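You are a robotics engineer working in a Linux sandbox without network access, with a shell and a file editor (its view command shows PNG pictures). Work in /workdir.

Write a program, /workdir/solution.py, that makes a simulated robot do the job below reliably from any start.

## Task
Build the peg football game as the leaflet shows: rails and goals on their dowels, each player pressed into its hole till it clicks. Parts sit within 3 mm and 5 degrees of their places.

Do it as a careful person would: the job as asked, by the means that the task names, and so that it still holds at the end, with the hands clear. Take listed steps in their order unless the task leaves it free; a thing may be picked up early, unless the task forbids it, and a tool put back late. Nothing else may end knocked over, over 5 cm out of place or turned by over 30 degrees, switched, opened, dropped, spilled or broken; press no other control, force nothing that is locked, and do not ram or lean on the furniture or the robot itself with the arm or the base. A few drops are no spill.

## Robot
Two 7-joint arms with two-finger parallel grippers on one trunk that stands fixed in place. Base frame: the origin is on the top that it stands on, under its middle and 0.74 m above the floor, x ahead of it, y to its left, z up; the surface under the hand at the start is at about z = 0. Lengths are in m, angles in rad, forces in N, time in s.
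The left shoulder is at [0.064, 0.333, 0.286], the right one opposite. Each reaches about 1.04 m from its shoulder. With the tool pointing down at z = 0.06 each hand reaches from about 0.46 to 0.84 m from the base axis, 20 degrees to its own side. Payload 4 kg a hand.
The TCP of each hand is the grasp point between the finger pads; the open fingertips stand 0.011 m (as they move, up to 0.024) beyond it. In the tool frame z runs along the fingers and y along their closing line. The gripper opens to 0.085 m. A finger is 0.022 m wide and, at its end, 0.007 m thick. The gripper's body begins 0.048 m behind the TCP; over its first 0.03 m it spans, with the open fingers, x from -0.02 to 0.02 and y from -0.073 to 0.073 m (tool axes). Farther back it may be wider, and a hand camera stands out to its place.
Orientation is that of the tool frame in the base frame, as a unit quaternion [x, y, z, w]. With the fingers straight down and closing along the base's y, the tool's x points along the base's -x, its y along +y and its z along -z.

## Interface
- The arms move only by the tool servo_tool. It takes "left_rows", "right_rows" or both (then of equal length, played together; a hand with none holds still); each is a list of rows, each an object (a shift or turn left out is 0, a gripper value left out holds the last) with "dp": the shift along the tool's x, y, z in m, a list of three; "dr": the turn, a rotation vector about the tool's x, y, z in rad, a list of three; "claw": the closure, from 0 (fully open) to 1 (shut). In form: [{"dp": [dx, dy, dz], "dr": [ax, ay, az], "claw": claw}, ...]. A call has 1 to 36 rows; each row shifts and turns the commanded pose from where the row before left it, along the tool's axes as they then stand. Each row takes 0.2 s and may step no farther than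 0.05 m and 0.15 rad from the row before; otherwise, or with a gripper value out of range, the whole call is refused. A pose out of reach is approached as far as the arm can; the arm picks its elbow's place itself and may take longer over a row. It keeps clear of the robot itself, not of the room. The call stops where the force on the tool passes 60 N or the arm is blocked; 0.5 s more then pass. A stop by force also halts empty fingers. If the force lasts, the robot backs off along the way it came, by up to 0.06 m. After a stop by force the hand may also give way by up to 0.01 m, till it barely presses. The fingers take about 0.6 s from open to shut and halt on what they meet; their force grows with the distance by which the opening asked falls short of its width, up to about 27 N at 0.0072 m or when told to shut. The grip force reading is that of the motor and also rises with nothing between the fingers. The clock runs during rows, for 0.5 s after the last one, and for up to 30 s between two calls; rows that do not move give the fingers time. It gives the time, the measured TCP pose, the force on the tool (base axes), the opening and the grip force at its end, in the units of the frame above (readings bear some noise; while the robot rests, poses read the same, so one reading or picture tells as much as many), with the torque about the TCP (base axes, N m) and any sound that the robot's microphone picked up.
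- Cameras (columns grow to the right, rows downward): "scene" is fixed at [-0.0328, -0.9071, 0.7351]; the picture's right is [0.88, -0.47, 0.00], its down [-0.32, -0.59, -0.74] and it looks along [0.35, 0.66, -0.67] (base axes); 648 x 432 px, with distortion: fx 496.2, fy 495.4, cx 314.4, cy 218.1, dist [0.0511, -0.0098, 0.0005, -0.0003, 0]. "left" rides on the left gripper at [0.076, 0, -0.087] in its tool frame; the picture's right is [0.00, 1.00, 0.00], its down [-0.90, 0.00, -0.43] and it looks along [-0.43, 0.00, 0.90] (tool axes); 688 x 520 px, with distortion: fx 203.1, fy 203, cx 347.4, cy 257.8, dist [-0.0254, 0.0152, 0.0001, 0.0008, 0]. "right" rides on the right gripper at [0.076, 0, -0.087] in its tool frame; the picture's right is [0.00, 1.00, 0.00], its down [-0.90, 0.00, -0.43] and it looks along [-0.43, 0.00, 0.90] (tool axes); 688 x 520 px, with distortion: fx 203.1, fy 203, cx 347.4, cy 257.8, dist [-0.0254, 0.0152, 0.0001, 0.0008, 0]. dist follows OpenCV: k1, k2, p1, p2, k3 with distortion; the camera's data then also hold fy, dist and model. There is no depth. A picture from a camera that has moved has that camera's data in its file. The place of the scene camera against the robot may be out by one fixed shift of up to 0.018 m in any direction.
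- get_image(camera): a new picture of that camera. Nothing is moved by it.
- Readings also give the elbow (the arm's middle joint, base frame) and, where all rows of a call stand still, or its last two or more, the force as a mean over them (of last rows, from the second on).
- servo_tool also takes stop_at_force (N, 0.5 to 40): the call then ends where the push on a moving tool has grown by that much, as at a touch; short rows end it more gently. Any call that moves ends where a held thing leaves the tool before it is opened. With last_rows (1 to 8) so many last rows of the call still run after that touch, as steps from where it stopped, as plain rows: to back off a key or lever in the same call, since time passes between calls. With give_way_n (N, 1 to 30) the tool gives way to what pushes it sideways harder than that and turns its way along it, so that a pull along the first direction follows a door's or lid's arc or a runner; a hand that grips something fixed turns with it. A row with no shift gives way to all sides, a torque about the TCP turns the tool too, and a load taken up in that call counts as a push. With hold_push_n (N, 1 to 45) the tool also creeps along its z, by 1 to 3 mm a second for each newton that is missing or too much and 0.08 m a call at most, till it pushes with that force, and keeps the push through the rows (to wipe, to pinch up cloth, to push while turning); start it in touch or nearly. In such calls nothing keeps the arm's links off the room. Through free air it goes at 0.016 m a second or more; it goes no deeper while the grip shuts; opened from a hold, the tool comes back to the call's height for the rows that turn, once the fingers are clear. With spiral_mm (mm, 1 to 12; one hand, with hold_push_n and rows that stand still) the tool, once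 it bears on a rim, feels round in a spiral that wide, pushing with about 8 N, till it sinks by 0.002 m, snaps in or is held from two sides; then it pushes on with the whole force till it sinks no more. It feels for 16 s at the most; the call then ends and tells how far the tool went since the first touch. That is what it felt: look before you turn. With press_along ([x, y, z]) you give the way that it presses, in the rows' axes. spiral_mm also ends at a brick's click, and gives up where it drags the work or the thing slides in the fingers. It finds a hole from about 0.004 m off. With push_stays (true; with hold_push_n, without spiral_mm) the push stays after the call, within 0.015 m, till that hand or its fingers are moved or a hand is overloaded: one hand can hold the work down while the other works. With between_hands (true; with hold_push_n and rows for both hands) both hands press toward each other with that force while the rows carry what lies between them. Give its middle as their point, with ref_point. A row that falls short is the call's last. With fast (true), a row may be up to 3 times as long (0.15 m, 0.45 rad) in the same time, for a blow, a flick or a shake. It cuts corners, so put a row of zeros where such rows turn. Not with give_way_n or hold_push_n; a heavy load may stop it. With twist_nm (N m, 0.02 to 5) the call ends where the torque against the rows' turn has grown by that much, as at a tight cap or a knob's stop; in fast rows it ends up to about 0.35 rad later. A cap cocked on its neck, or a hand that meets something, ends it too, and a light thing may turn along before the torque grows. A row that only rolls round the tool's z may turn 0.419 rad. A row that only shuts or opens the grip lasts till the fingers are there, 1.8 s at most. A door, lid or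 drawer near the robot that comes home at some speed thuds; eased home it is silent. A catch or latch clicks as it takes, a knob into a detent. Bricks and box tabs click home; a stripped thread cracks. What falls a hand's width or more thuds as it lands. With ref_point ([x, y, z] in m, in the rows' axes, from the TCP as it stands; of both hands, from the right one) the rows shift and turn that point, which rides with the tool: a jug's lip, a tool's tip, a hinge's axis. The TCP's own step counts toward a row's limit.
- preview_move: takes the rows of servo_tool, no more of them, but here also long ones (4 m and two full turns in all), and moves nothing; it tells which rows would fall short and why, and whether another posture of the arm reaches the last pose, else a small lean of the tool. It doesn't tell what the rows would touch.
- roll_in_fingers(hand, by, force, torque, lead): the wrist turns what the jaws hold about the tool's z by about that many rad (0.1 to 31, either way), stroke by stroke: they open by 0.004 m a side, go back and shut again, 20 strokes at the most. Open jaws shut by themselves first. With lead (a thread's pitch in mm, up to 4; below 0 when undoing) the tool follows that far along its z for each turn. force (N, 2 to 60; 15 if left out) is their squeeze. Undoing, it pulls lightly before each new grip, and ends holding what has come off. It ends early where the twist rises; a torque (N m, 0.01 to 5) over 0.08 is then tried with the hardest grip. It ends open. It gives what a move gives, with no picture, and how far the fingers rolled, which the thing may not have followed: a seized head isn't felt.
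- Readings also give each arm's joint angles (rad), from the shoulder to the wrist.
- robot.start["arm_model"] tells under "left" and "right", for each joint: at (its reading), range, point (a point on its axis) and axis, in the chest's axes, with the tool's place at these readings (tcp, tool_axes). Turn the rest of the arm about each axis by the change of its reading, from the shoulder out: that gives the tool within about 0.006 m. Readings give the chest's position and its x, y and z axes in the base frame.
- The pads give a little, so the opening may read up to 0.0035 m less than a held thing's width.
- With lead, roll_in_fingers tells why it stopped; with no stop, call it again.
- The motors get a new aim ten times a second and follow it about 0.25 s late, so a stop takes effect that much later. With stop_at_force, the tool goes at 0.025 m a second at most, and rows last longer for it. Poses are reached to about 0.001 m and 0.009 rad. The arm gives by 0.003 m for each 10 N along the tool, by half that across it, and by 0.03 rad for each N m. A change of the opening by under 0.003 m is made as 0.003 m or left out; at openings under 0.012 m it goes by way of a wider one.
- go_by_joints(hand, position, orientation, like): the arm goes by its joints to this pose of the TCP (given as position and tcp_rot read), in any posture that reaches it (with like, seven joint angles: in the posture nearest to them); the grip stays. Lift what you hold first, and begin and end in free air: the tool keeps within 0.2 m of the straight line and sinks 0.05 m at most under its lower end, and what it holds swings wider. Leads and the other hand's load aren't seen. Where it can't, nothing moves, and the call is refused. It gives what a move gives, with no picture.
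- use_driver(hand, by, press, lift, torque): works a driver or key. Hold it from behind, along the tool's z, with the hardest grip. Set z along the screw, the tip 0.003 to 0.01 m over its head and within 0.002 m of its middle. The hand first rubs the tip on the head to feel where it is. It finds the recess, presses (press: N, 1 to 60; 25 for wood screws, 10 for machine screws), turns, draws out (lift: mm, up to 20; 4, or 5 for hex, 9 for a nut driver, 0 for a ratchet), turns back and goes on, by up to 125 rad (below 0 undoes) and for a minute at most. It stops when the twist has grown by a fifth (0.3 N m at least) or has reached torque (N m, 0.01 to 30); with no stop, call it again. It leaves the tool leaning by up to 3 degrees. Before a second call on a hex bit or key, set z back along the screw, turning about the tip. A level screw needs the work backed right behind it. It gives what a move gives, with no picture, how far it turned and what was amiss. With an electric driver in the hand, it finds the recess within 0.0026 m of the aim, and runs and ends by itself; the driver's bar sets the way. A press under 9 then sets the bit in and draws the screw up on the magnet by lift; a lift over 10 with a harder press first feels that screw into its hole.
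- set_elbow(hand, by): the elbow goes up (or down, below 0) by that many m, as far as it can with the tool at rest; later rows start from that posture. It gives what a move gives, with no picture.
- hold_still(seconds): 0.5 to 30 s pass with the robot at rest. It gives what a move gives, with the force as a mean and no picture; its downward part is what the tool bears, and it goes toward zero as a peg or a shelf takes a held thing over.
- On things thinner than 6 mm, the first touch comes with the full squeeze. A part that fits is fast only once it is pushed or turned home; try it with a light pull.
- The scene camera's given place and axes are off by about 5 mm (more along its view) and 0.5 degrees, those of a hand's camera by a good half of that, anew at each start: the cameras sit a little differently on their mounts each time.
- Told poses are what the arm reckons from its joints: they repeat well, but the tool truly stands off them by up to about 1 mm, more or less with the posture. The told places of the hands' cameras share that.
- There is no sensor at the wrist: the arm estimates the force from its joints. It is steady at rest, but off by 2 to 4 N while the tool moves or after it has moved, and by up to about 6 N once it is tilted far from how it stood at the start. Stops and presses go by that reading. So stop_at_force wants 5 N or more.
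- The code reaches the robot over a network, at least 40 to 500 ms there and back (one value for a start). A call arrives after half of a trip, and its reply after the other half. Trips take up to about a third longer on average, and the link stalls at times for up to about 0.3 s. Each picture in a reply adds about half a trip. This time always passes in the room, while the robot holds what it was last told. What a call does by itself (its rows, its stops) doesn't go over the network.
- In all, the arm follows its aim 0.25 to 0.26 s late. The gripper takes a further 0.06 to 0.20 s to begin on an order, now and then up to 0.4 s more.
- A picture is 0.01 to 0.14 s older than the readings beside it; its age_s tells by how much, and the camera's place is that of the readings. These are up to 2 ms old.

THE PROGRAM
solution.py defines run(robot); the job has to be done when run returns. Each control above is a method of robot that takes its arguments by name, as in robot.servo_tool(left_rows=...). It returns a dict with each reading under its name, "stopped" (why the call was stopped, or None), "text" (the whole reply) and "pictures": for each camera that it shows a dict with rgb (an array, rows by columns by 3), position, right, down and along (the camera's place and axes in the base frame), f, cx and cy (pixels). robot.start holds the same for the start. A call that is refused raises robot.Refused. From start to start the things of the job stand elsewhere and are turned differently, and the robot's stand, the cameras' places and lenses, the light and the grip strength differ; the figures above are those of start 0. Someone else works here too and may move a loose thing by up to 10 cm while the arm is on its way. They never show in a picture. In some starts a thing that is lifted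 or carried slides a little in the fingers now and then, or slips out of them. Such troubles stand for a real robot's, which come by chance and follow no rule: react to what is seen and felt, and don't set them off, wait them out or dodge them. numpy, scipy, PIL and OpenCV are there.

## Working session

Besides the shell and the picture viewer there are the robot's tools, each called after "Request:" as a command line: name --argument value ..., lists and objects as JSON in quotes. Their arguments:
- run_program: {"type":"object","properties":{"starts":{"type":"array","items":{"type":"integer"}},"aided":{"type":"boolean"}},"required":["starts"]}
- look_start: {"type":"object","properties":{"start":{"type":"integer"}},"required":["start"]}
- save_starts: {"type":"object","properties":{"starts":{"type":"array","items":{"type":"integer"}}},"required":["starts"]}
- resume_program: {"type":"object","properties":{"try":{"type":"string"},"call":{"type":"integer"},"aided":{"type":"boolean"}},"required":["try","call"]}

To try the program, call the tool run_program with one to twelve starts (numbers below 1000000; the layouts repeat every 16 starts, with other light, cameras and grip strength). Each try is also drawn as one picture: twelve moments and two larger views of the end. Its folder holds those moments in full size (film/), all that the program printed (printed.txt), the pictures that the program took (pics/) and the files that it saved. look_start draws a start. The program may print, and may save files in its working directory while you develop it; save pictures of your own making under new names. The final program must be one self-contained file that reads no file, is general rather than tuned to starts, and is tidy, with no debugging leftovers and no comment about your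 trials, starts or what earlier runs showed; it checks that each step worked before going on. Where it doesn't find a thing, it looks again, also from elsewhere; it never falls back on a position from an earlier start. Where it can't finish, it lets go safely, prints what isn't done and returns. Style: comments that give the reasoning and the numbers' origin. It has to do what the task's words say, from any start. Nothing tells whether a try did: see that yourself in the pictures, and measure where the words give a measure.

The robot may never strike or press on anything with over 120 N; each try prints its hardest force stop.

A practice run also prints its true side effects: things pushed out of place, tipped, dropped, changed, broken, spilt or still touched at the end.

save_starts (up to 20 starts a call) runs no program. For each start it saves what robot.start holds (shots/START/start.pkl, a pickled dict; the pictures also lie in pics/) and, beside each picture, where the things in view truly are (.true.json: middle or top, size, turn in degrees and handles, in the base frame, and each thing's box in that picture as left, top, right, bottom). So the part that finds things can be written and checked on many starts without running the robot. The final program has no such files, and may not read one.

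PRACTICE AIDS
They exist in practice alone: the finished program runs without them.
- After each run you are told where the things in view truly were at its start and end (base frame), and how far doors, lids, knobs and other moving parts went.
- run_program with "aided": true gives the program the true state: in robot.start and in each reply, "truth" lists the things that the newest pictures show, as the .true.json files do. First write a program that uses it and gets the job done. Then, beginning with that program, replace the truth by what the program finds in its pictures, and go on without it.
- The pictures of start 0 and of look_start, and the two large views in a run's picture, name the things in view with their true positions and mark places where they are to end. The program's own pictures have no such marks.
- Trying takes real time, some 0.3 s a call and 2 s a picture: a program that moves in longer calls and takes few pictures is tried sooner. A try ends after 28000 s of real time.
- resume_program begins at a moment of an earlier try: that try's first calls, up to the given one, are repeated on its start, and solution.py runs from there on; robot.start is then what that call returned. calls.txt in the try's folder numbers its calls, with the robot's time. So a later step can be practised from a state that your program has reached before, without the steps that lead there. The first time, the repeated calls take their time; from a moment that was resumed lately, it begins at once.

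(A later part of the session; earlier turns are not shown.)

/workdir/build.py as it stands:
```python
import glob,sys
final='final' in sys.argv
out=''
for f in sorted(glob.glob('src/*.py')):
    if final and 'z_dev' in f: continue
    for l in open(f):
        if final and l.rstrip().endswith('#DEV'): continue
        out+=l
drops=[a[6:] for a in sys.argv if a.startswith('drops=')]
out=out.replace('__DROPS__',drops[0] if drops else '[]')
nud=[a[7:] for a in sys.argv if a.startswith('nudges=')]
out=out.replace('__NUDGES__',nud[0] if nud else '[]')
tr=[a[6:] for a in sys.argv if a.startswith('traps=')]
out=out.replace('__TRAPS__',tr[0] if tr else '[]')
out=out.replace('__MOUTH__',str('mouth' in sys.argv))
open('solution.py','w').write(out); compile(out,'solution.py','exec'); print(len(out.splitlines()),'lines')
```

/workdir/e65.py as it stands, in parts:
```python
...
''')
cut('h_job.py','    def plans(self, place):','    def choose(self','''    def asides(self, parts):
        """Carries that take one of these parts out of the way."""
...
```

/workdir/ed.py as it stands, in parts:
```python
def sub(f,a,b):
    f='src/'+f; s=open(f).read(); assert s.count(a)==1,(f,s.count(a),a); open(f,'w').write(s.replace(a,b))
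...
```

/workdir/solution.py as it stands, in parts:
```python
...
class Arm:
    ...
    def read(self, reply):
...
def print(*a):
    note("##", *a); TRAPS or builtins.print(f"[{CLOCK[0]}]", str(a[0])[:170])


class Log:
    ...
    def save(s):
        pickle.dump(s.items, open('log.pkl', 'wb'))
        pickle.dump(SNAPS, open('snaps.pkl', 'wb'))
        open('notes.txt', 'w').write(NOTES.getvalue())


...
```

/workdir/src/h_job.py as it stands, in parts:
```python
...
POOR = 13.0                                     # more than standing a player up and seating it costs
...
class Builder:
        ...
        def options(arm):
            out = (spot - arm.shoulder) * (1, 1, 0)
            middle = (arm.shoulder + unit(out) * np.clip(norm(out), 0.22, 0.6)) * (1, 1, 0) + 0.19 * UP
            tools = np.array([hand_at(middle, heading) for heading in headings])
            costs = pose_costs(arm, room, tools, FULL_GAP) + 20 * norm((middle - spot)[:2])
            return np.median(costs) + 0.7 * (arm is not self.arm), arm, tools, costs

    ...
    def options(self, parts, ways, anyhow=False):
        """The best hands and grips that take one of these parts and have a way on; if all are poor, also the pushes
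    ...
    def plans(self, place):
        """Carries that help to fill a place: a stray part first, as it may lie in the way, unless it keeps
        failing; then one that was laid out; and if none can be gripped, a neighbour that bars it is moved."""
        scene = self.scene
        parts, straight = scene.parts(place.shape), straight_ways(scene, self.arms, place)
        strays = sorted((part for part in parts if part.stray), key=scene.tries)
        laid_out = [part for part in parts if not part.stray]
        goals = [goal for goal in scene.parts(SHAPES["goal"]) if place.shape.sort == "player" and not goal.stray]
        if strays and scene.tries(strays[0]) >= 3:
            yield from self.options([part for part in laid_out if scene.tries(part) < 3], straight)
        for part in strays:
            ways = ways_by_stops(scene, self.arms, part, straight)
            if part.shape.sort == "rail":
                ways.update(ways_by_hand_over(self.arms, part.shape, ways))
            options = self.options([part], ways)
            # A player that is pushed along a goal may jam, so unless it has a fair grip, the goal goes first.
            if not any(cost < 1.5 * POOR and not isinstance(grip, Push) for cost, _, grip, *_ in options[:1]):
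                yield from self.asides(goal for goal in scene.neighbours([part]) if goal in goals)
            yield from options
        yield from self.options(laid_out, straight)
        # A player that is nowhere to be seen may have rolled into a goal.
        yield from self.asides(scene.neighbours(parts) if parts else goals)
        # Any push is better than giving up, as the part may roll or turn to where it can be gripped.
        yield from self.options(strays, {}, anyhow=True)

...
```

View /workdir/runs/038_start3/film.png

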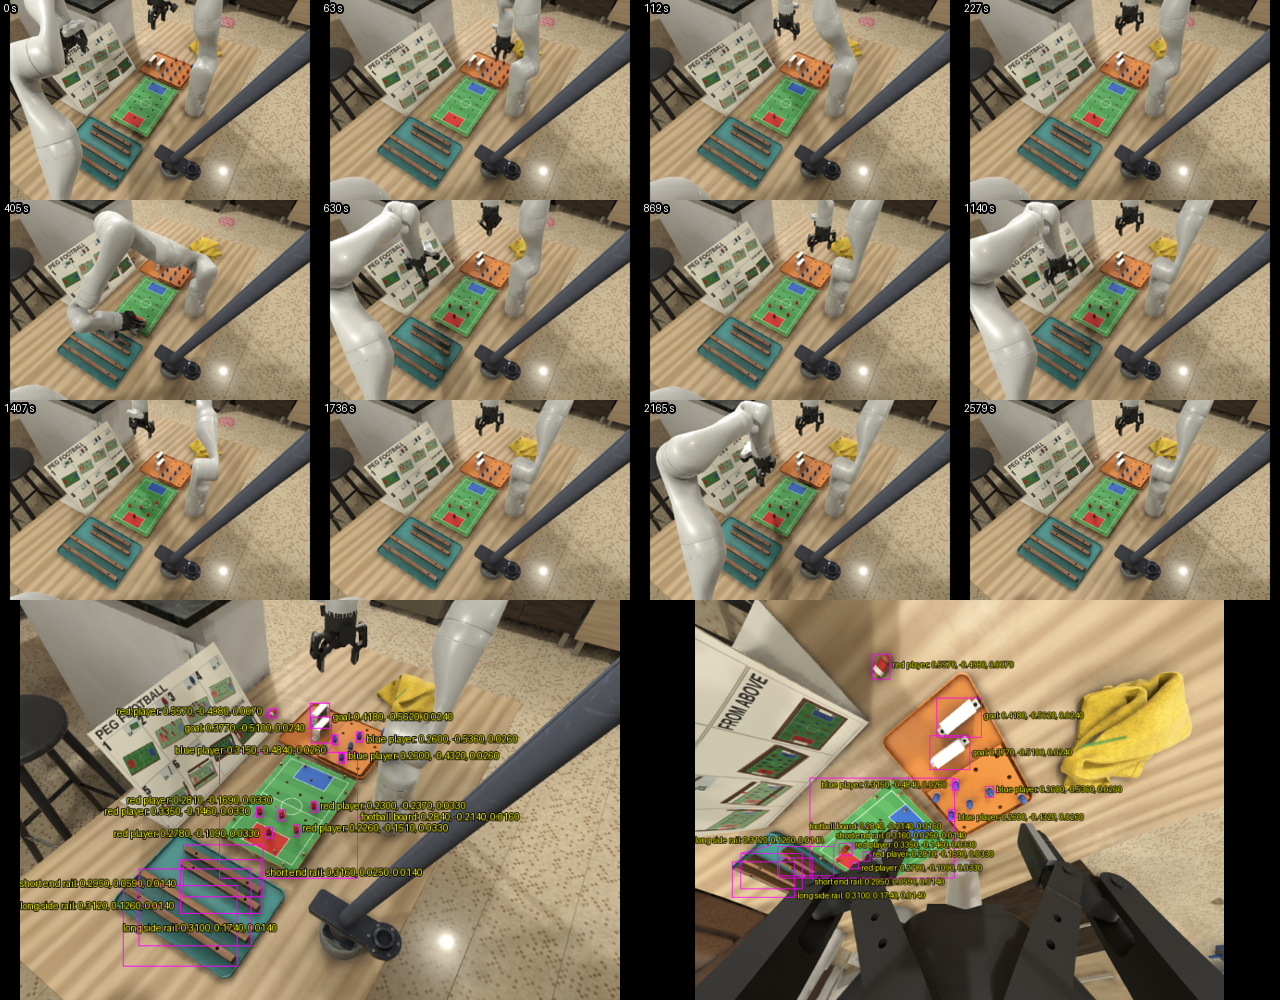

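```bash
cd /workdir && python3 - <<'EOF'
from ed import *
sub('h_job.py','''            # A player that is pushed along a goal may jam, so unless it has a fair grip, the goal goes first.
            if not any(cost < 1.5 * POOR and not isinstance(grip, Push) for cost, _, grip, *_ in options[:1]):
''','''            cost, _, grip, *_ = options[0] if options else (np.inf, None, None)
            # A player that is pushed along a goal may jam, so unless it has a fair grip, the goal goes first.
            if cost > 1.5 * POOR or isinstance(grip, Push):
''')
EOF
python3 build.py final && awk 'length>120{print FILENAME": "FNR": "length}' solution.py; grep -n -i -E "DEV|note\(|trace|snapshot|trial|practice|start [0-9]|run [0-9]|open\(|pickle|truth|earlier" solution.py; python3 - <<'EOF'
import ast,collections,re,builtins
s=open('/workdir/solution.py').read(); t=ast.parse(s)
cnt=collections.Counter(re.findall(r'[A-Za-z_]\w*',re.sub(r'#.*','',s)))
defs=[n.name for n in ast.walk(t) if isinstance(n,(ast.FunctionDef,ast.ClassDef))]+[n.id for n in ast.walk(t) if isinstance(n,ast.Name) and isinstance(n.ctx,ast.Store)]+[n.attr for n in ast.walk(t) if isinstance(n,ast.Attribute) and isinstance(n.ctx,ast.Store)]
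print('once:',sorted({d for d in defs if cnt[d]==1}))
stored=set(defs)|{a.arg for n in ast.walk(t) if isinstance(n,ast.arguments) for a in n.args+n.kwonlyargs+[x for x in (n.vararg,n.kwarg) if x]}|{(a.asname or a.name) for n in ast.walk(t) if isinstance(n,(ast.Import,ast.ImportFrom)) for a in n.names}
print('undefined:',{n.id for n in ast.walk(t) if isinstance(n,ast.Name) and n.id not in stored and not hasattr(builtins,n.id)})
for f in ast.walk(t):
    if isinstance(f,ast.FunctionDef):
        st={n.id for n in ast.walk(f) if isinstance(n,ast.Name) and isinstance(n.ctx,ast.Store)}|{a.arg for a in f.args.args}
        ld={n.id for n in ast.walk(f) if isinstance(n,ast.Name) and isinstance(n.ctx,ast.Load)}
        if st-ld-{'_','self'}: print(f.name,st-ld-{'_','self'})
EOF
rm -rf src_v12; cp -r src src_v12; cp solution.py final_039.py.txt; md5sum solution.py
```

```text
2281 lines
once: []
undefined: {'trouble'}
contour {'eye', 'up'}
contour {'up'}
patches {'T'}
patches {'T'}
82ebee68255a83ae34fb2e31ccaffe06  solution.py
```

Request:
run_program --starts '[144,145,146,147,148,149,150,151,152,153,154,155]'

```text
start 144: the program ran to its end; ended at 838 s after 614 calls; force stops 0; side effects: none; picture: runs/039_start144/film.png
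truly, at the start (base frame, m): football board middle [0.323, -0.206, 0.016], turned 98.0 degrees; long side rail middle [0.33, 0.182, 0.014], turned 0.0 degrees; short end rail middle [0.33, 0.085, 0.014], turned 0.0 degrees; goal middle [0.377, -0.51, 0.024], turned 0.0 degrees; long side rail middle [0.33, 0.134, 0.014], turned 0.0 degrees; short end rail middle [0.33, 0.033, 0.014], turned 0.0 degrees; goal middle [0.437, -0.51, 0.024], turned 0.0 degrees; red player middle [0.315, -0.588, 0.026], turned -90.0 degrees; red player middle [0.26, -0.588, 0.026], turned -90.0 degrees; red player middle [0.205, -0.536, 0.026], turned -90.0 degrees; red player middle [0.315, -0.536, 0.026], turned -90.0 degrees; red player middle [0.205, -0.432, 0.026], turned -90.0 degrees; red player middle [0.205, -0.484, 0.026], turned -90.0 degrees; blue player middle [0.26, -0.432, 0.026], turned -90.0 degrees; blue player middle [0.26, -0.536, 0.026], turned -90.0 degrees; blue player middle [0.315, -0.484, 0.026], turned -90.0 degrees
truly, at the end (base frame, m): football board middle [0.323, -0.206, 0.016], turned 98.0 degrees; long side rail middle [0.221, -0.22, 0.031], turned 98.0 degrees; short end rail middle [0.3, -0.049, 0.031], turned 8.0 degrees; goal middle [0.343, -0.342, 0.041], turned -82.0 degrees; long side rail middle [0.424, -0.191, 0.031], turned 98.0 degrees; short end rail middle [0.346, -0.362, 0.031], turned 8.0 degrees; goal middle [0.302, -0.07, 0.041], turned 98.0 degrees; red player middle [0.338, -0.31, 0.033], turned -37.0 degrees; red player middle [0.387, -0.262, 0.034], turned -36.0 degrees; red player middle [0.278, -0.278, 0.033], turned -23.0 degrees; red player middle [0.329, -0.25, 0.033], turned -22.0 degrees; red player middle [0.259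, -0.15, 0.033], turned -23.0 degrees; red player middle [0.374, -0.178, 0.034], turned -25.0 degrees; blue player middle [0.266, -0.194, 0.033], turned -5.0 degrees; blue player middle [0.316, -0.161, 0.033], turned -6.0 degrees; blue player middle [0.368, -0.133, 0.033], turned -6.0 degrees
The game is built.

start 145: the program ran to its end; ended at 753 s after 562 calls; force stops 0; side effects: none; picture: runs/039_start145/film.png
truly, at the start (base frame, m): football board middle [0.316, -0.202, 0.016], turned -97.0 degrees; long side rail middle [0.33, 0.182, 0.014], turned 0.0 degrees; short end rail middle [0.33, 0.085, 0.014], turned 0.0 degrees; goal middle [0.377, -0.51, 0.024], turned 0.0 degrees; long side rail middle [0.33, 0.134, 0.014], turned 0.0 degrees; short end rail middle [0.33, 0.033, 0.014], turned 0.0 degrees; goal middle [0.437, -0.51, 0.024], turned 0.0 degrees; red player middle [0.315, -0.588, 0.026], turned -90.0 degrees; red player middle [0.26, -0.588, 0.026], turned -90.0 degrees; red player middle [0.205, -0.536, 0.026], turned -90.0 degrees; red player middle [0.315, -0.536, 0.026], turned -90.0 degrees; red player middle [0.205, -0.432, 0.026], turned -90.0 degrees; red player middle [0.205, -0.484, 0.026], turned -90.0 degrees; blue player middle [0.26, -0.432, 0.026], turned -90.0 degrees; blue player middle [0.26, -0.536, 0.026], turned -90.0 degrees; blue player middle [0.315, -0.484, 0.026], turned -90.0 degrees
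truly, at the end (base frame, m): football board middle [0.316, -0.202, 0.016], turned -97.0 degrees; long side rail middle [0.418, -0.213, 0.031], turned 83.0 degrees; short end rail middle [0.297, -0.359, 0.031], turned -7.0 degrees; goal middle [0.331, -0.065, 0.041], turned 83.0 degrees; long side rail middle [0.213, -0.19, 0.031], turned 83.0 degrees; short end rail middle [0.334, -0.045, 0.031], turned -6.0 degrees; goal middle [0.3, -0.339, 0.041], turned -97.0 degrees; red player middle [0.328, -0.098, 0.033], turned -7.0 degrees; red player middle [0.321, -0.157, 0.033], turned -6.0 degrees; red player middle [0.269, -0.131, 0.033], turned 8.0 degrees; red player middle [0.378, -0.144, 0.034], turned -22.0 degrees; red player middle [0.363, -0.273, 0.034], turned -51.0 degrees; red player middle [0.259, -0.215, 0.033], turned -21.0 degrees; blue player middle [0.373, -0.188, 0.033], turned -22.0 degrees; blue player middle [0.254, -0.26, 0.034], turned -52.0 degrees; blue player middle [0.311, -0.247, 0.034], turned -35.0 degrees
The game is built.

start 146: the program ran to its end; ended at 841 s after 558 calls; force stops 0; side effects: none; picture: runs/039_start146/film.png
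truly, at the start (base frame, m): football board middle [0.304, -0.194, 0.016], turned -89.0 degrees; long side rail middle [0.312, 0.176, 0.014], turned -2.0 degrees; short end rail middle [0.309, 0.08, 0.014], turned -2.0 degrees; goal middle [0.375, -0.513, 0.024], turned -1.0 degrees; long side rail middle [0.31, 0.128, 0.014], turned -2.0 degrees; short end rail middle [0.307, 0.027, 0.014], turned -2.0 degrees; goal middle [0.435, -0.513, 0.024], turned -1.0 degrees; red player middle [0.311, -0.59, 0.026], turned -91.0 degrees; red player middle [0.256, -0.589, 0.026], turned -91.0 degrees; red player middle [0.202, -0.537, 0.026], turned -91.0 degrees; red player middle [0.312, -0.538, 0.026], turned -91.0 degrees; red player middle [0.203, -0.433, 0.026], turned -91.0 degrees; red player middle [0.203, -0.485, 0.026], turned -91.0 degrees; blue player middle [0.258, -0.433, 0.026], turned -91.0 degrees; blue player middle [0.257, -0.537, 0.026], turned -91.0 degrees; blue player middle [0.313, -0.486, 0.026], turned -91.0 degrees
truly, at the end (base frame, m): football board middle [0.301, -0.195, 0.016], turned -89.0 degrees; long side rail middle [0.404, -0.194, 0.031], turned 91.0 degrees; short end rail middle [0.303, -0.353, 0.031], turned 1.0 degrees; goal middle [0.3, -0.057, 0.041], turned 91.0 degrees; long side rail middle [0.198, -0.196, 0.031], turned 91.0 degrees; short end rail middle [0.299, -0.036, 0.031], turned 1.0 degrees; goal middle [0.303, -0.332, 0.041], turned -89.0 degrees; red player middle [0.3, -0.09, 0.033], turned 0.0 degrees; red player middle [0.3, -0.15, 0.033], turned 0.0 degrees; red player middle [0.245, -0.13, 0.033], turned 15.0 degrees; red player middle [0.355, -0.129, 0.033], turned -15.0 degrees; red player middle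 [0.357, -0.259, 0.033], turned -60.0 degrees; red player middle [0.246, -0.215, 0.033], turned -16.0 degrees; blue player middle [0.246, -0.175, 0.033], turned -15.0 degrees; blue player middle [0.302, -0.3, 0.033], turned -45.0 degrees; blue player middle [0.302, -0.24, 0.033], turned -45.0 degrees
The game is built.

start 147: the program ran to its end; ended at 766 s after 558 calls; force stops 0; side effects: none; picture: runs/039_start147/film.png
truly, at the start (base frame, m): football board middle [0.283, -0.214, 0.016], turned -87.0 degrees; long side rail middle [0.31, 0.174, 0.014], turned 3.0 degrees; short end rail middle [0.295, 0.058, 0.014], turned 2.0 degrees; goal middle [0.377, -0.51, 0.024], turned 0.0 degrees; long side rail middle [0.312, 0.126, 0.014], turned 3.0 degrees; short end rail middle [0.317, 0.025, 0.014], turned 3.0 degrees; goal middle [0.437, -0.51, 0.024], turned 0.0 degrees; red player middle [0.315, -0.588, 0.026], turned -90.0 degrees; red player middle [0.26, -0.588, 0.026], turned -90.0 degrees; red player middle [0.205, -0.536, 0.026], turned -90.0 degrees; red player middle [0.315, -0.536, 0.026], turned -90.0 degrees; red player middle [0.205, -0.432, 0.026], turned -90.0 degrees; red player middle [0.205, -0.484, 0.026], turned -90.0 degrees; blue player middle [0.26, -0.432, 0.026], turned -90.0 degrees; blue player middle [0.26, -0.536, 0.026], turned -90.0 degrees; blue player middle [0.315, -0.484, 0.026], turned -90.0 degrees
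truly, at the end (base frame, m): football board middle [0.283, -0.214, 0.016], turned -87.0 degrees; long side rail middle [0.386, -0.208, 0.031], turned 93.0 degrees; short end rail middle [0.275, -0.056, 0.031], turned -177.0 degrees; goal middle [0.276, -0.076, 0.041], turned 93.0 degrees; long side rail middle [0.18, -0.22, 0.031], turned 93.0 degrees; short end rail middle [0.291, -0.371, 0.031], turned 3.0 degrees; goal middle [0.29, -0.351, 0.041], turned -87.0 degrees; red player middle [0.278, -0.109, 0.033], turned 3.0 degrees; red player middle [0.281, -0.169, 0.033], turned -12.0 degrees; red player middle [0.225, -0.152, 0.034], turned 18.0 degrees; red player middle [0.335, -0.146, 0.033], turned -12.0 degrees; red player middle [0.341, -0.276, 0.033], turned -42.0 degrees; red player middle [0.229, -0.237, 0.033], turned -12.0 degrees; blue player middle [0.227, -0.197, 0.033], turned -12.0 degrees; blue player middle [0.289, -0.319, 0.033], turned -42.0 degrees; blue player middle [0.286, -0.259, 0.033], turned -42.0 degrees
The game is built.

start 148: the program ran to its end; ended at 708 s after 599 calls; force stops 0; side effects: none; picture: runs/039_start148/film.png
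truly, at the start (base frame, m): football board middle [0.339, -0.199, 0.016], turned -87.0 degrees; long side rail middle [0.33, 0.182, 0.014], turned 0.0 degrees; short end rail middle [0.33, 0.085, 0.014], turned 0.0 degrees; goal middle [0.377, -0.51, 0.024], turned 0.0 degrees; long side rail middle [0.33, 0.134, 0.014], turned 0.0 degrees; short end rail middle [0.33, 0.033, 0.014], turned 0.0 degrees; goal middle [0.437, -0.51, 0.024], turned 0.0 degrees; red player middle [0.315, -0.588, 0.026], turned -90.0 degrees; red player middle [0.26, -0.588, 0.026], turned -90.0 degrees; red player middle [0.205, -0.536, 0.026], turned -90.0 degrees; red player middle [0.315, -0.536, 0.026], turned -90.0 degrees; red player middle [0.205, -0.432, 0.026], turned -90.0 degrees; red player middle [0.205, -0.484, 0.026], turned -90.0 degrees; blue player middle [0.26, -0.432, 0.026], turned -90.0 degrees; blue player middle [0.26, -0.536, 0.026], turned -90.0 degrees; blue player middle [0.315, -0.484, 0.026], turned -90.0 degrees
truly, at the end (base frame, m): football board middle [0.339, -0.199, 0.016], turned -87.0 degrees; long side rail middle [0.441, -0.194, 0.031], turned 93.0 degrees; short end rail middle [0.329, -0.041, 0.031], turned 3.0 degrees; goal middle [0.33, -0.061, 0.041], turned 93.0 degrees; long side rail middle [0.236, -0.205, 0.031], turned 93.0 degrees; short end rail middle [0.348, -0.357, 0.031], turned 3.0 degrees; goal middle [0.347, -0.336, 0.041], turned -87.0 degrees; red player middle [0.333, -0.094, 0.033], turned 172.0 degrees; red player middle [0.336, -0.154, 0.032], turned -11.0 degrees; red player middle [0.28, -0.137, 0.033], turned 17.0 degrees; red player middle [0.39, -0.131, 0.033], turned -13.0 degrees; red player middle [0.397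, -0.261, 0.033], turned 3.0 degrees; red player middle [0.285, -0.222, 0.033], turned -12.0 degrees; blue player middle [0.282, -0.182, 0.034], turned -12.0 degrees; blue player middle [0.341, -0.244, 0.033], turned -27.0 degrees; blue player middle [0.345, -0.304, 0.033], turned -57.0 degrees
the red player at (-105, 0) mm on the board: the right hand was stopped: stopped in row 15 (right hand): the held thing left the tool; the commanded pose is now the measured one
The game is built.

start 149: the program ran to its end; ended at 719 s after 577 calls; force stops 0; side effects: none; picture: runs/039_start149/film.png
truly, at the start (base frame, m): football board middle [0.295, -0.162, 0.016], turned -176.0 degrees; long side rail middle [0.325, 0.18, 0.014], turned -2.0 degrees; short end rail middle [0.322, 0.083, 0.014], turned -2.0 degrees; goal middle [0.377, -0.497, 0.024], turned -1.0 degrees; long side rail middle [0.323, 0.132, 0.014], turned -2.0 degrees; short end rail middle [0.32, 0.031, 0.014], turned -2.0 degrees; goal middle [0.437, -0.497, 0.024], turned -1.0 degrees; red player middle [0.314, -0.574, 0.026], turned -91.0 degrees; red player middle [0.259, -0.574, 0.026], turned -91.0 degrees; red player middle [0.205, -0.521, 0.026], turned -91.0 degrees; red player middle [0.315, -0.522, 0.026], turned -91.0 degrees; red player middle [0.206, -0.417, 0.026], turned -91.0 degrees; red player middle [0.205, -0.469, 0.026], turned -91.0 degrees; blue player middle [0.261, -0.418, 0.026], turned -91.0 degrees; blue player middle [0.26, -0.522, 0.026], turned -91.0 degrees; blue player middle [0.315, -0.47, 0.026], turned -91.0 degrees
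truly, at the end (base frame, m): football board middle [0.295, -0.162, 0.016], turned -176.0 degrees; long side rail middle [0.301, -0.264, 0.031], turned 4.0 degrees; short end rail middle [0.137, -0.172, 0.031], turned 93.0 degrees; goal middle [0.433, -0.153, 0.041], turned 3.0 degrees; long side rail middle [0.288, -0.059, 0.031], turned 4.0 degrees; short end rail middle [0.452, -0.151, 0.031], turned 94.0 degrees; goal middle [0.157, -0.171, 0.041], turned -176.0 degrees; red player middle [0.4, -0.155, 0.033], turned -12.0 degrees; red player middle [0.363, -0.213, 0.033], turned -27.0 degrees; red player middle [0.356, -0.103, 0.033], turned 3.0 degrees; red player middle [0.34, -0.159, 0.033], turned -26.0 degrees; red player middle [0.234, -0.221, 0.033], turned -26.0 degrees; red player middle [0.271, -0.108, 0.033], turned 2.0 degrees; blue player middle [0.311, -0.105, 0.033], turned -11.0 degrees; blue player middle [0.25, -0.165, 0.033], turned -30.0 degrees; blue player middle [0.226, -0.111, 0.033], turned -12.0 degrees
The game is built.

start 150: the program ran to its end; ended at 700 s after 578 calls; force stops 0; side effects: none; picture: runs/039_start150/film.png
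truly, at the start (base frame, m): football board middle [0.326, -0.203, 0.016], turned -89.0 degrees; long side rail middle [0.297, 0.184, 0.014], turned 4.0 degrees; short end rail middle [0.304, 0.088, 0.014], turned 4.0 degrees; goal middle [0.376, -0.504, 0.024], turned -2.0 degrees; long side rail middle [0.301, 0.137, 0.014], turned 4.0 degrees; short end rail middle [0.308, 0.036, 0.014], turned 4.0 degrees; goal middle [0.436, -0.507, 0.024], turned -2.0 degrees; red player middle [0.311, -0.58, 0.026], turned -92.0 degrees; red player middle [0.256, -0.578, 0.026], turned -92.0 degrees; red player middle [0.203, -0.524, 0.026], turned -92.0 degrees; red player middle [0.313, -0.528, 0.026], turned -92.0 degrees; red player middle [0.207, -0.42, 0.026], turned -92.0 degrees; red player middle [0.205, -0.472, 0.026], turned -92.0 degrees; blue player middle [0.262, -0.422, 0.026], turned -92.0 degrees; blue player middle [0.258, -0.526, 0.026], turned -92.0 degrees; blue player middle [0.315, -0.476, 0.026], turned -92.0 degrees
truly, at the end (base frame, m): football board middle [0.325, -0.203, 0.016], turned -89.0 degrees; long side rail middle [0.429, -0.201, 0.031], turned 91.0 degrees; short end rail middle [0.329, -0.361, 0.031], turned 1.0 degrees; goal middle [0.322, -0.065, 0.041], turned 91.0 degrees; long side rail middle [0.222, -0.205, 0.031], turned 92.0 degrees; short end rail middle [0.322, -0.045, 0.031], turned 2.0 degrees; goal middle [0.329, -0.341, 0.041], turned -88.0 degrees; red player middle [0.323, -0.098, 0.033], turned -1.0 degrees; red player middle [0.379, -0.137, 0.033], turned -16.0 degrees; red player middle [0.269, -0.139, 0.034], turned 14.0 degrees; red player middle [0.324, -0.158, 0.033], turned -16.0 degrees; red player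 middle [0.382, -0.267, 0.033], turned 15.0 degrees; red player middle [0.271, -0.224, 0.033], turned -16.0 degrees; blue player middle [0.27, -0.185, 0.034], turned -13.0 degrees; blue player middle [0.326, -0.248, 0.034], turned -31.0 degrees; blue player middle [0.328, -0.308, 0.033], turned -60.0 degrees
the end rail at (158, 0) mm on the board: the rail has sagged in the fingers
The game is built.

start 151: the program ran to its end; ended at 780 s after 591 calls; force stops 0; side effects: none; picture: runs/039_start151/film.png
truly, at the start (base frame, m): football board middle [0.287, -0.199, 0.016], turned 77.0 degrees; long side rail middle [0.33, 0.182, 0.014], turned 0.0 degrees; short end rail middle [0.33, 0.085, 0.014], turned 0.0 degrees; goal middle [0.377, -0.51, 0.024], turned 0.0 degrees; long side rail middle [0.33, 0.134, 0.014], turned 0.0 degrees; short end rail middle [0.33, 0.033, 0.014], turned 0.0 degrees; goal middle [0.437, -0.51, 0.024], turned 0.0 degrees; red player middle [0.315, -0.588, 0.026], turned -90.0 degrees; red player middle [0.26, -0.588, 0.026], turned -90.0 degrees; red player middle [0.205, -0.536, 0.026], turned -90.0 degrees; red player middle [0.315, -0.536, 0.026], turned -90.0 degrees; red player middle [0.205, -0.432, 0.026], turned -90.0 degrees; red player middle [0.205, -0.484, 0.026], turned -90.0 degrees; blue player middle [0.26, -0.432, 0.026], turned -90.0 degrees; blue player middle [0.26, -0.536, 0.026], turned -90.0 degrees; blue player middle [0.315, -0.484, 0.026], turned -90.0 degrees
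truly, at the end (base frame, m): football board middle [0.287, -0.199, 0.016], turned 77.0 degrees; long side rail middle [0.187, -0.176, 0.031], turned 77.0 degrees; short end rail middle [0.323, -0.044, 0.031], turned -13.0 degrees; goal middle [0.318, -0.064, 0.041], turned 77.0 degrees; long side rail middle [0.388, -0.221, 0.031], turned 77.0 degrees; short end rail middle [0.251, -0.353, 0.031], turned -13.0 degrees; goal middle [0.256, -0.333, 0.041], turned -103.0 degrees; red player middle [0.264, -0.301, 0.033], turned -43.0 degrees; red player middle [0.345, -0.191, 0.033], turned -13.0 degrees; red player middle [0.277, -0.243, 0.033], turned -14.0 degrees; red player middle [0.326, -0.274, 0.033], turned -10.0 degrees; red player middle [0.248, -0.123, 0.033], turned -13.0 degrees; red player middle [0.219, -0.25, 0.033], turned -13.0 degrees; blue player middle [0.337, -0.23, 0.033], turned -25.0 degrees; blue player middle [0.297, -0.155, 0.033], turned -13.0 degrees; blue player middle [0.355, -0.148, 0.033], turned -28.0 degrees
the goal at (-137.5, 0) mm on the board: the goal faces the other way
the end rail at (158, 0) mm on the board: the right hand was stopped: stopped in row 3 (right hand): the held thing left the tool; the commanded pose is now the measured one
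The game is built.

start 152: the program ran to its end; ended at 667 s after 582 calls; force stops 0; side effects: none; picture: runs/039_start152/film.png
truly, at the start (base frame, m): football board middle [0.297, -0.198, 0.016], turned -85.0 degrees; long side rail middle [0.324, 0.179, 0.014], turned 1.0 degrees; short end rail middle [0.326, 0.082, 0.014], turned 1.0 degrees; goal middle [0.377, -0.51, 0.024], turned 0.0 degrees; long side rail middle [0.325, 0.131, 0.014], turned 1.0 degrees; short end rail middle [0.327, 0.03, 0.014], turned 1.0 degrees; goal middle [0.437, -0.51, 0.024], turned 0.0 degrees; red player middle [0.315, -0.588, 0.026], turned -90.0 degrees; red player middle [0.26, -0.588, 0.026], turned -90.0 degrees; red player middle [0.205, -0.536, 0.026], turned -90.0 degrees; red player middle [0.315, -0.536, 0.026], turned -90.0 degrees; red player middle [0.205, -0.432, 0.026], turned -90.0 degrees; red player middle [0.205, -0.484, 0.026], turned -90.0 degrees; blue player middle [0.26, -0.432, 0.026], turned -90.0 degrees; blue player middle [0.26, -0.536, 0.026], turned -90.0 degrees; blue player middle [0.315, -0.484, 0.026], turned -90.0 degrees
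truly, at the end (base frame, m): football board middle [0.296, -0.2, 0.016], turned -84.0 degrees; long side rail middle [0.398, -0.19, 0.031], turned 96.0 degrees; short end rail middle [0.311, -0.357, 0.031], turned 6.0 degrees; goal middle [0.282, -0.063, 0.041], turned 96.0 degrees; long side rail middle [0.193, -0.21, 0.031], turned 95.0 degrees; short end rail middle [0.28, -0.043, 0.031], turned 6.0 degrees; goal middle [0.309, -0.337, 0.041], turned -84.0 degrees; red player middle [0.285, -0.096, 0.033], turned 6.0 degrees; red player middle [0.291, -0.156, 0.033], turned -10.0 degrees; red player middle [0.235, -0.141, 0.034], turned 21.0 degrees; red player middle [0.344, -0.13, 0.033], turned -10.0 degrees; red player middle [0.357, -0.26, 0.033], turned -39.0 degrees; red player middle [0.243, -0.226, 0.033], turned -10.0 degrees; blue player middle [0.239, -0.186, 0.034], turned -9.0 degrees; blue player middle [0.247, -0.27, 0.033], turned -39.0 degrees; blue player middle [0.3, -0.245, 0.032], turned -40.0 degrees
The game is built.

start 153: the program ran to its end; ended at 969 s after 681 calls; force stops 0; side effects: none; picture: runs/039_start153/film.png
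truly, at the start (base frame, m): football board middle [0.282, -0.153, 0.016], turned 172.0 degrees; long side rail middle [0.33, 0.182, 0.014], turned 0.0 degrees; short end rail middle [0.372, 0.085, 0.014], turned -1.0 degrees; goal middle [0.377, -0.51, 0.024], turned 0.0 degrees; long side rail middle [0.33, 0.134, 0.014], turned 0.0 degrees; short end rail middle [0.33, 0.033, 0.014], turned 0.0 degrees; goal middle [0.437, -0.51, 0.024], turned 0.0 degrees; red player middle [0.315, -0.588, 0.026], turned -90.0 degrees; red player middle [0.26, -0.588, 0.026], turned -90.0 degrees; red player middle [0.205, -0.536, 0.026], turned -90.0 degrees; red player middle [0.315, -0.536, 0.026], turned -90.0 degrees; red player middle [0.205, -0.432, 0.026], turned -90.0 degrees; red player middle [0.205, -0.484, 0.026], turned -90.0 degrees; blue player middle [0.26, -0.432, 0.026], turned -90.0 degrees; blue player middle [0.26, -0.536, 0.026], turned -90.0 degrees; blue player middle [0.315, -0.484, 0.026], turned -90.0 degrees
truly, at the end (base frame, m): football board middle [0.288, -0.159, 0.016], turned 171.0 degrees; long side rail middle [0.272, -0.26, 0.031], turned -9.0 degrees; short end rail middle [0.444, -0.183, 0.031], turned 81.0 degrees; goal middle [0.424, -0.18, 0.041], turned -9.0 degrees; long side rail middle [0.304, -0.057, 0.031], turned -9.0 degrees; short end rail middle [0.132, -0.134, 0.031], turned 81.0 degrees; goal middle [0.152, -0.138, 0.041], turned 171.0 degrees; red player middle [0.392, -0.175, 0.032], turned -24.0 degrees; red player middle [0.332, -0.166, 0.033], turned -9.0 degrees; red player middle [0.215, -0.203, 0.034], turned -9.0 degrees; red player middle [0.344, -0.223, 0.033], turned -24.0 degrees; red player middle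 [0.277, -0.101, 0.033], turned -6.0 degrees; red player middle [0.361, -0.114, 0.032], turned -9.0 degrees; blue player middle [0.317, -0.107, 0.033], turned -21.0 degrees; blue player middle [0.184, -0.143, 0.033], turned 6.0 degrees; blue player middle [0.232, -0.094, 0.033], turned -21.0 degrees
the red player at (-65, -55) mm on the board: the red player next to it is not where it was
the red player at (20, -55) mm on the board: the right hand was stopped: stopped in row 13 (right hand): the held thing left the tool; the commanded pose is now the measured one
The game is built.

start 154: the program ran to its end; ended at 663 s after 550 calls; force stops 0; side effects: none; picture: runs/039_start154/film.png
truly, at the start (base frame, m): football board middle [0.256, 0.038, 0.016], turned -2.0 degrees; long side rail middle [0.305, 0.47, 0.014], turned -4.0 degrees; short end rail middle [0.298, 0.373, 0.014], turned -4.0 degrees; goal middle [0.377, -0.21, 0.024], turned 0.0 degrees; long side rail middle [0.301, 0.422, 0.014], turned -4.0 degrees; short end rail middle [0.294, 0.321, 0.014], turned -4.0 degrees; goal middle [0.437, -0.21, 0.024], turned 0.0 degrees; red player middle [0.315, -0.288, 0.026], turned -90.0 degrees; red player middle [0.26, -0.288, 0.026], turned -90.0 degrees; red player middle [0.205, -0.236, 0.026], turned -90.0 degrees; red player middle [0.315, -0.236, 0.026], turned -90.0 degrees; red player middle [0.205, -0.132, 0.026], turned -90.0 degrees; red player middle [0.205, -0.184, 0.026], turned -90.0 degrees; blue player middle [0.26, -0.132, 0.026], turned -90.0 degrees; blue player middle [0.26, -0.236, 0.026], turned -90.0 degrees; blue player middle [0.315, -0.184, 0.026], turned -90.0 degrees
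truly, at the end (base frame, m): football board middle [0.256, 0.038, 0.016], turned -2.0 degrees; long side rail middle [0.252, -0.065, 0.031], turned -3.0 degrees; short end rail middle [0.414, 0.031, 0.031], turned -92.0 degrees; goal middle [0.119, 0.043, 0.041], turned 177.0 degrees; long side rail middle [0.261, 0.141, 0.031], turned -3.0 degrees; short end rail middle [0.099, 0.044, 0.031], turned -93.0 degrees; goal middle [0.394, 0.032, 0.041], turned -2.0 degrees; red player middle [0.194, 0.096, 0.033], turned -32.0 degrees; red player middle [0.274, -0.018, 0.033], turned -47.0 degrees; red player middle [0.324, 0.09, 0.033], turned -63.0 degrees; red player middle [0.152, 0.043, 0.033], turned -32.0 degrees; red player middle [0.212, 0.04, 0.033], turned -77.0 degrees; red player middle [0.189, -0.014, 0.033], turned -63.0 degrees; blue player middle [0.301, 0.036, 0.034], turned -78.0 degrees; blue player middle [0.239, 0.094, 0.033], turned -77.0 degrees; blue player middle [0.361, 0.033, 0.033], turned -63.0 degrees
The game is built.

start 155: the program ran to its end; ended at 1014 s after 686 calls; force stops 0; side effects: none; picture: runs/039_start155/film.png
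truly, at the start (base frame, m): football board middle [0.261, 0.076, 0.016], turned -179.0 degrees; long side rail middle [0.296, 0.488, 0.014], turned 0.0 degrees; short end rail middle [0.296, 0.392, 0.014], turned 0.0 degrees; goal middle [0.377, -0.21, 0.024], turned 0.0 degrees; long side rail middle [0.296, 0.44, 0.014], turned 0.0 degrees; short end rail middle [0.296, 0.339, 0.014], turned 0.0 degrees; goal middle [0.437, -0.21, 0.024], turned 0.0 degrees; red player middle [0.315, -0.288, 0.026], turned -90.0 degrees; red player middle [0.26, -0.288, 0.026], turned -90.0 degrees; red player middle [0.205, -0.236, 0.026], turned -90.0 degrees; red player middle [0.315, -0.236, 0.026], turned -90.0 degrees; red player middle [0.205, -0.132, 0.026], turned -90.0 degrees; red player middle [0.205, -0.184, 0.026], turned -90.0 degrees; blue player middle [0.26, -0.132, 0.026], turned -90.0 degrees; blue player middle [0.26, -0.236, 0.026], turned -90.0 degrees; blue player middle [0.315, -0.184, 0.026], turned -90.0 degrees
truly, at the end (base frame, m): football board middle [0.26, 0.076, 0.016], turned -178.0 degrees; long side rail middle [0.263, -0.027, 0.031], turned -178.0 degrees; short end rail middle [0.418, 0.081, 0.031], turned 91.0 degrees; goal middle [0.398, 0.081, 0.041], turned 2.0 degrees; long side rail middle [0.258, 0.179, 0.031], turned 2.0 degrees; short end rail middle [0.102, 0.072, 0.031], turned -88.0 degrees; goal middle [0.122, 0.072, 0.041], turned -179.0 degrees; red player middle [0.305, 0.078, 0.033], turned -41.0 degrees; red player middle [0.239, 0.131, 0.033], turned -28.0 degrees; red player middle [0.197, 0.02, 0.033], turned -47.0 degrees; red player middle [0.365, 0.079, 0.033], turned -58.0 degrees; red player middle [0.327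, 0.023, 0.033], turned -104.0 degrees; red player middle [0.324, 0.133, 0.033], turned -74.0 degrees; blue player middle [0.215, 0.075, 0.032], turned -57.0 degrees; blue player middle [0.282, 0.022, 0.033], turned -75.0 degrees; blue player middle [0.155, 0.073, 0.033], turned -44.0 degrees
the side rail at (0, 103) mm on the board: the left hand was stopped: stopped in row 2 (left hand): the held thing left the tool; the commanded pose is now the measured one
The game is built.
```

```bash
cd /workdir && cat endchk.py && python3 endchk.py <<'EOF'
144|323 -206 98|S 221 -220 98|E 300 -49 8|G 343 -342 -82|S 424 -191 98|E 346 -362 8|G 302 -70 98
145|316 -202 -97|S 418 -213 83|E 297 -359 -7|G 331 -65 83|S 213 -190 83|E 334 -45 -6|G 300 -339 -97
146|301 -195 -89|S 404 -194 91|E 303 -353 1|G 300 -57 91|S 198 -196 91|E 299 -36 1|G 303 -332 -89
147|283 -214 -87|S 386 -208 93|E 275 -56 -177|G 276 -76 93|S 180 -220 93|E 291 -371 3|G 290 -351 -87
148|339 -199 -87|S 441 -194 93|E 329 -41 3|G 330 -61 93|S 236 -205 93|E 348 -357 3|G 347 -336 -87
149|295 -162 -176|S 301 -264 4|E 137 -172 93|G 433 -153 3|S 288 -59 4|E 452 -151 94|G 157 -171 -176
150|325 -203 -89|S 429 -201 91|E 329 -361 1|G 322 -65 91|S 222 -205 92|E 322 -45 2|G 329 -341 -88
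151|287 -199 77|S 187 -176 77|E 323 -44 -13|G 318 -64 77|S 388 -221 77|E 251 -353 -13|G 256 -333 -103
152|296 -200 -84|S 398 -190 96|E 311 -357 6|G 282 -63 96|S 193 -210 95|E 280 -43 6|G 309 -337 -84
153|288 -159 171|S 272 -260 -9|E 444 -183 81|G 424 -180 -9|S 304 -57 -9|E 132 -134 81|G 152 -138 171
154|256 38 -2|S 252 -65 -3|E 414 31 -92|G 119 43 177|S 261 141 -3|E 99 44 -93|G 394 32 -2
155|260 76 -178|S 263 -27 -178|E 418 81 91|G 398 81 2|S 258 179 2|E 102 72 -88|G 122 72 -179
EOF
python3 - <<'EOF'
import glob
from PIL import Image, ImageDraw
W=Image.new('RGB',(4*440,3*380))
for i,s in enumerate(range(144,156)):
    f=sorted(glob.glob(f'/workdir/runs/039_start{s}/pics/*.png'))[-1]
    im=Image.open(f).convert('RGB').crop((170,50,522,354)).resize((440,380),Image.LANCZOS); ImageDraw.Draw(im).text((4,4),str(s),fill='yellow'); W.paste(im,(i%4*440,i//4*380))
W.save('/workdir/v/end039.png')
EOF
for s in $(seq 144 155); do cp -r runs/039_start$s keep/; done; md5sum solution.py final_039.py.txt
```

```text
"""paste: start | board x y yaw | then parts: kind x y z yaw ..."""
import sys,re,numpy as np
H=[(-105,0),(-65,55),(-45,0),(-65,-55),(20,-55),(65,55),(105,0),(65,-55),(45,0),(20,55),(-20,55),(-20,-55)]
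for line in sys.stdin:
    if not line.strip(): continue
    f=line.split('|'); b=list(map(float,f[1].split())); c,s=np.cos(np.radians(b[2])),np.sin(np.radians(b[2])); out=[]
    for p in f[2:]:
        k,*v=p.split(); v=list(map(float,v)); d=np.array(v[:2])-b[:2]; u=np.array([c*d[0]+s*d[1],-s*d[0]+c*d[1]])
        want={'S':(0,103),'E':(158,0),'G':(137.5,0)}[k]; e=np.abs(u)-want
        y=v[2]-b[2]; y=(y-(90 if k=='E' else 0)+90)%180-90 if k!='G' else (y-(180 if u[0]<0 else 0)+180)%360-180
        out.append(f"{k} {np.hypot(*e):.1f}/{y:.0f}"+('!!' if np.hypot(*e)>3 or abs(y)>2 else ''))
    print(f[0],*out,sep='  ')
144  S 0.3/0  E 1.1/0  G 0.9/0  S 1.2/0  E 1.1/0  G 1.9/0
145  S 1.6/0  E 0.3/0  G 1.8/0  S 0.9/0  E 1.3/1  G 0.9/0
146  S 0.8/0  E 0.8/0  G 1.5/0  S 0.8/0  E 1.3/0  G 0.6/0
147  S 0.6/0  E 0.3/0  G 0.7/0  S 0.6/0  E 0.8/0  G 0.4/0
148  S 0.9/0  E 1.7/0  G 1.9/0  S 0.6/0  E 0.8/0  G 0.9/0
149  S 1.4/0  E 1.1/-1  G 1.0/-1  S 0.3/0  E 0.6/0  G 1.0/0
150  S 1.0/0  E 1.2/0  G 0.8/0  S 0.2/1  E 0.2/1  G 1.7/1
151  S 0.4/0  E 1.1/0  G 1.0/0  S 1.3/0  E 0.5/0  G 0.1/0
152  S 0.9/0  E 1.5/0  G 0.5/0  S 1.0/-1  E 0.5/0  G 1.4/0
153  S 0.7/0  E 0.7/0  G 0.5/0  S 0.3/0  E 0.3/0  G 0.5/0
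154  S 0.4/-1  E 1.5/0  G 0.5/-1  S 1.4/-1  E 1.0/-1  G 1.3/0
155  S 0.6/0  E 0.5/-1  G 0.6/0  S 1.6/0  E 1.5/0  G 1.0/-1
82ebee68255a83ae34fb2e31ccaffe06  solution.py
82ebee68255a83ae34fb2e31ccaffe06  final_039.py.txt
```

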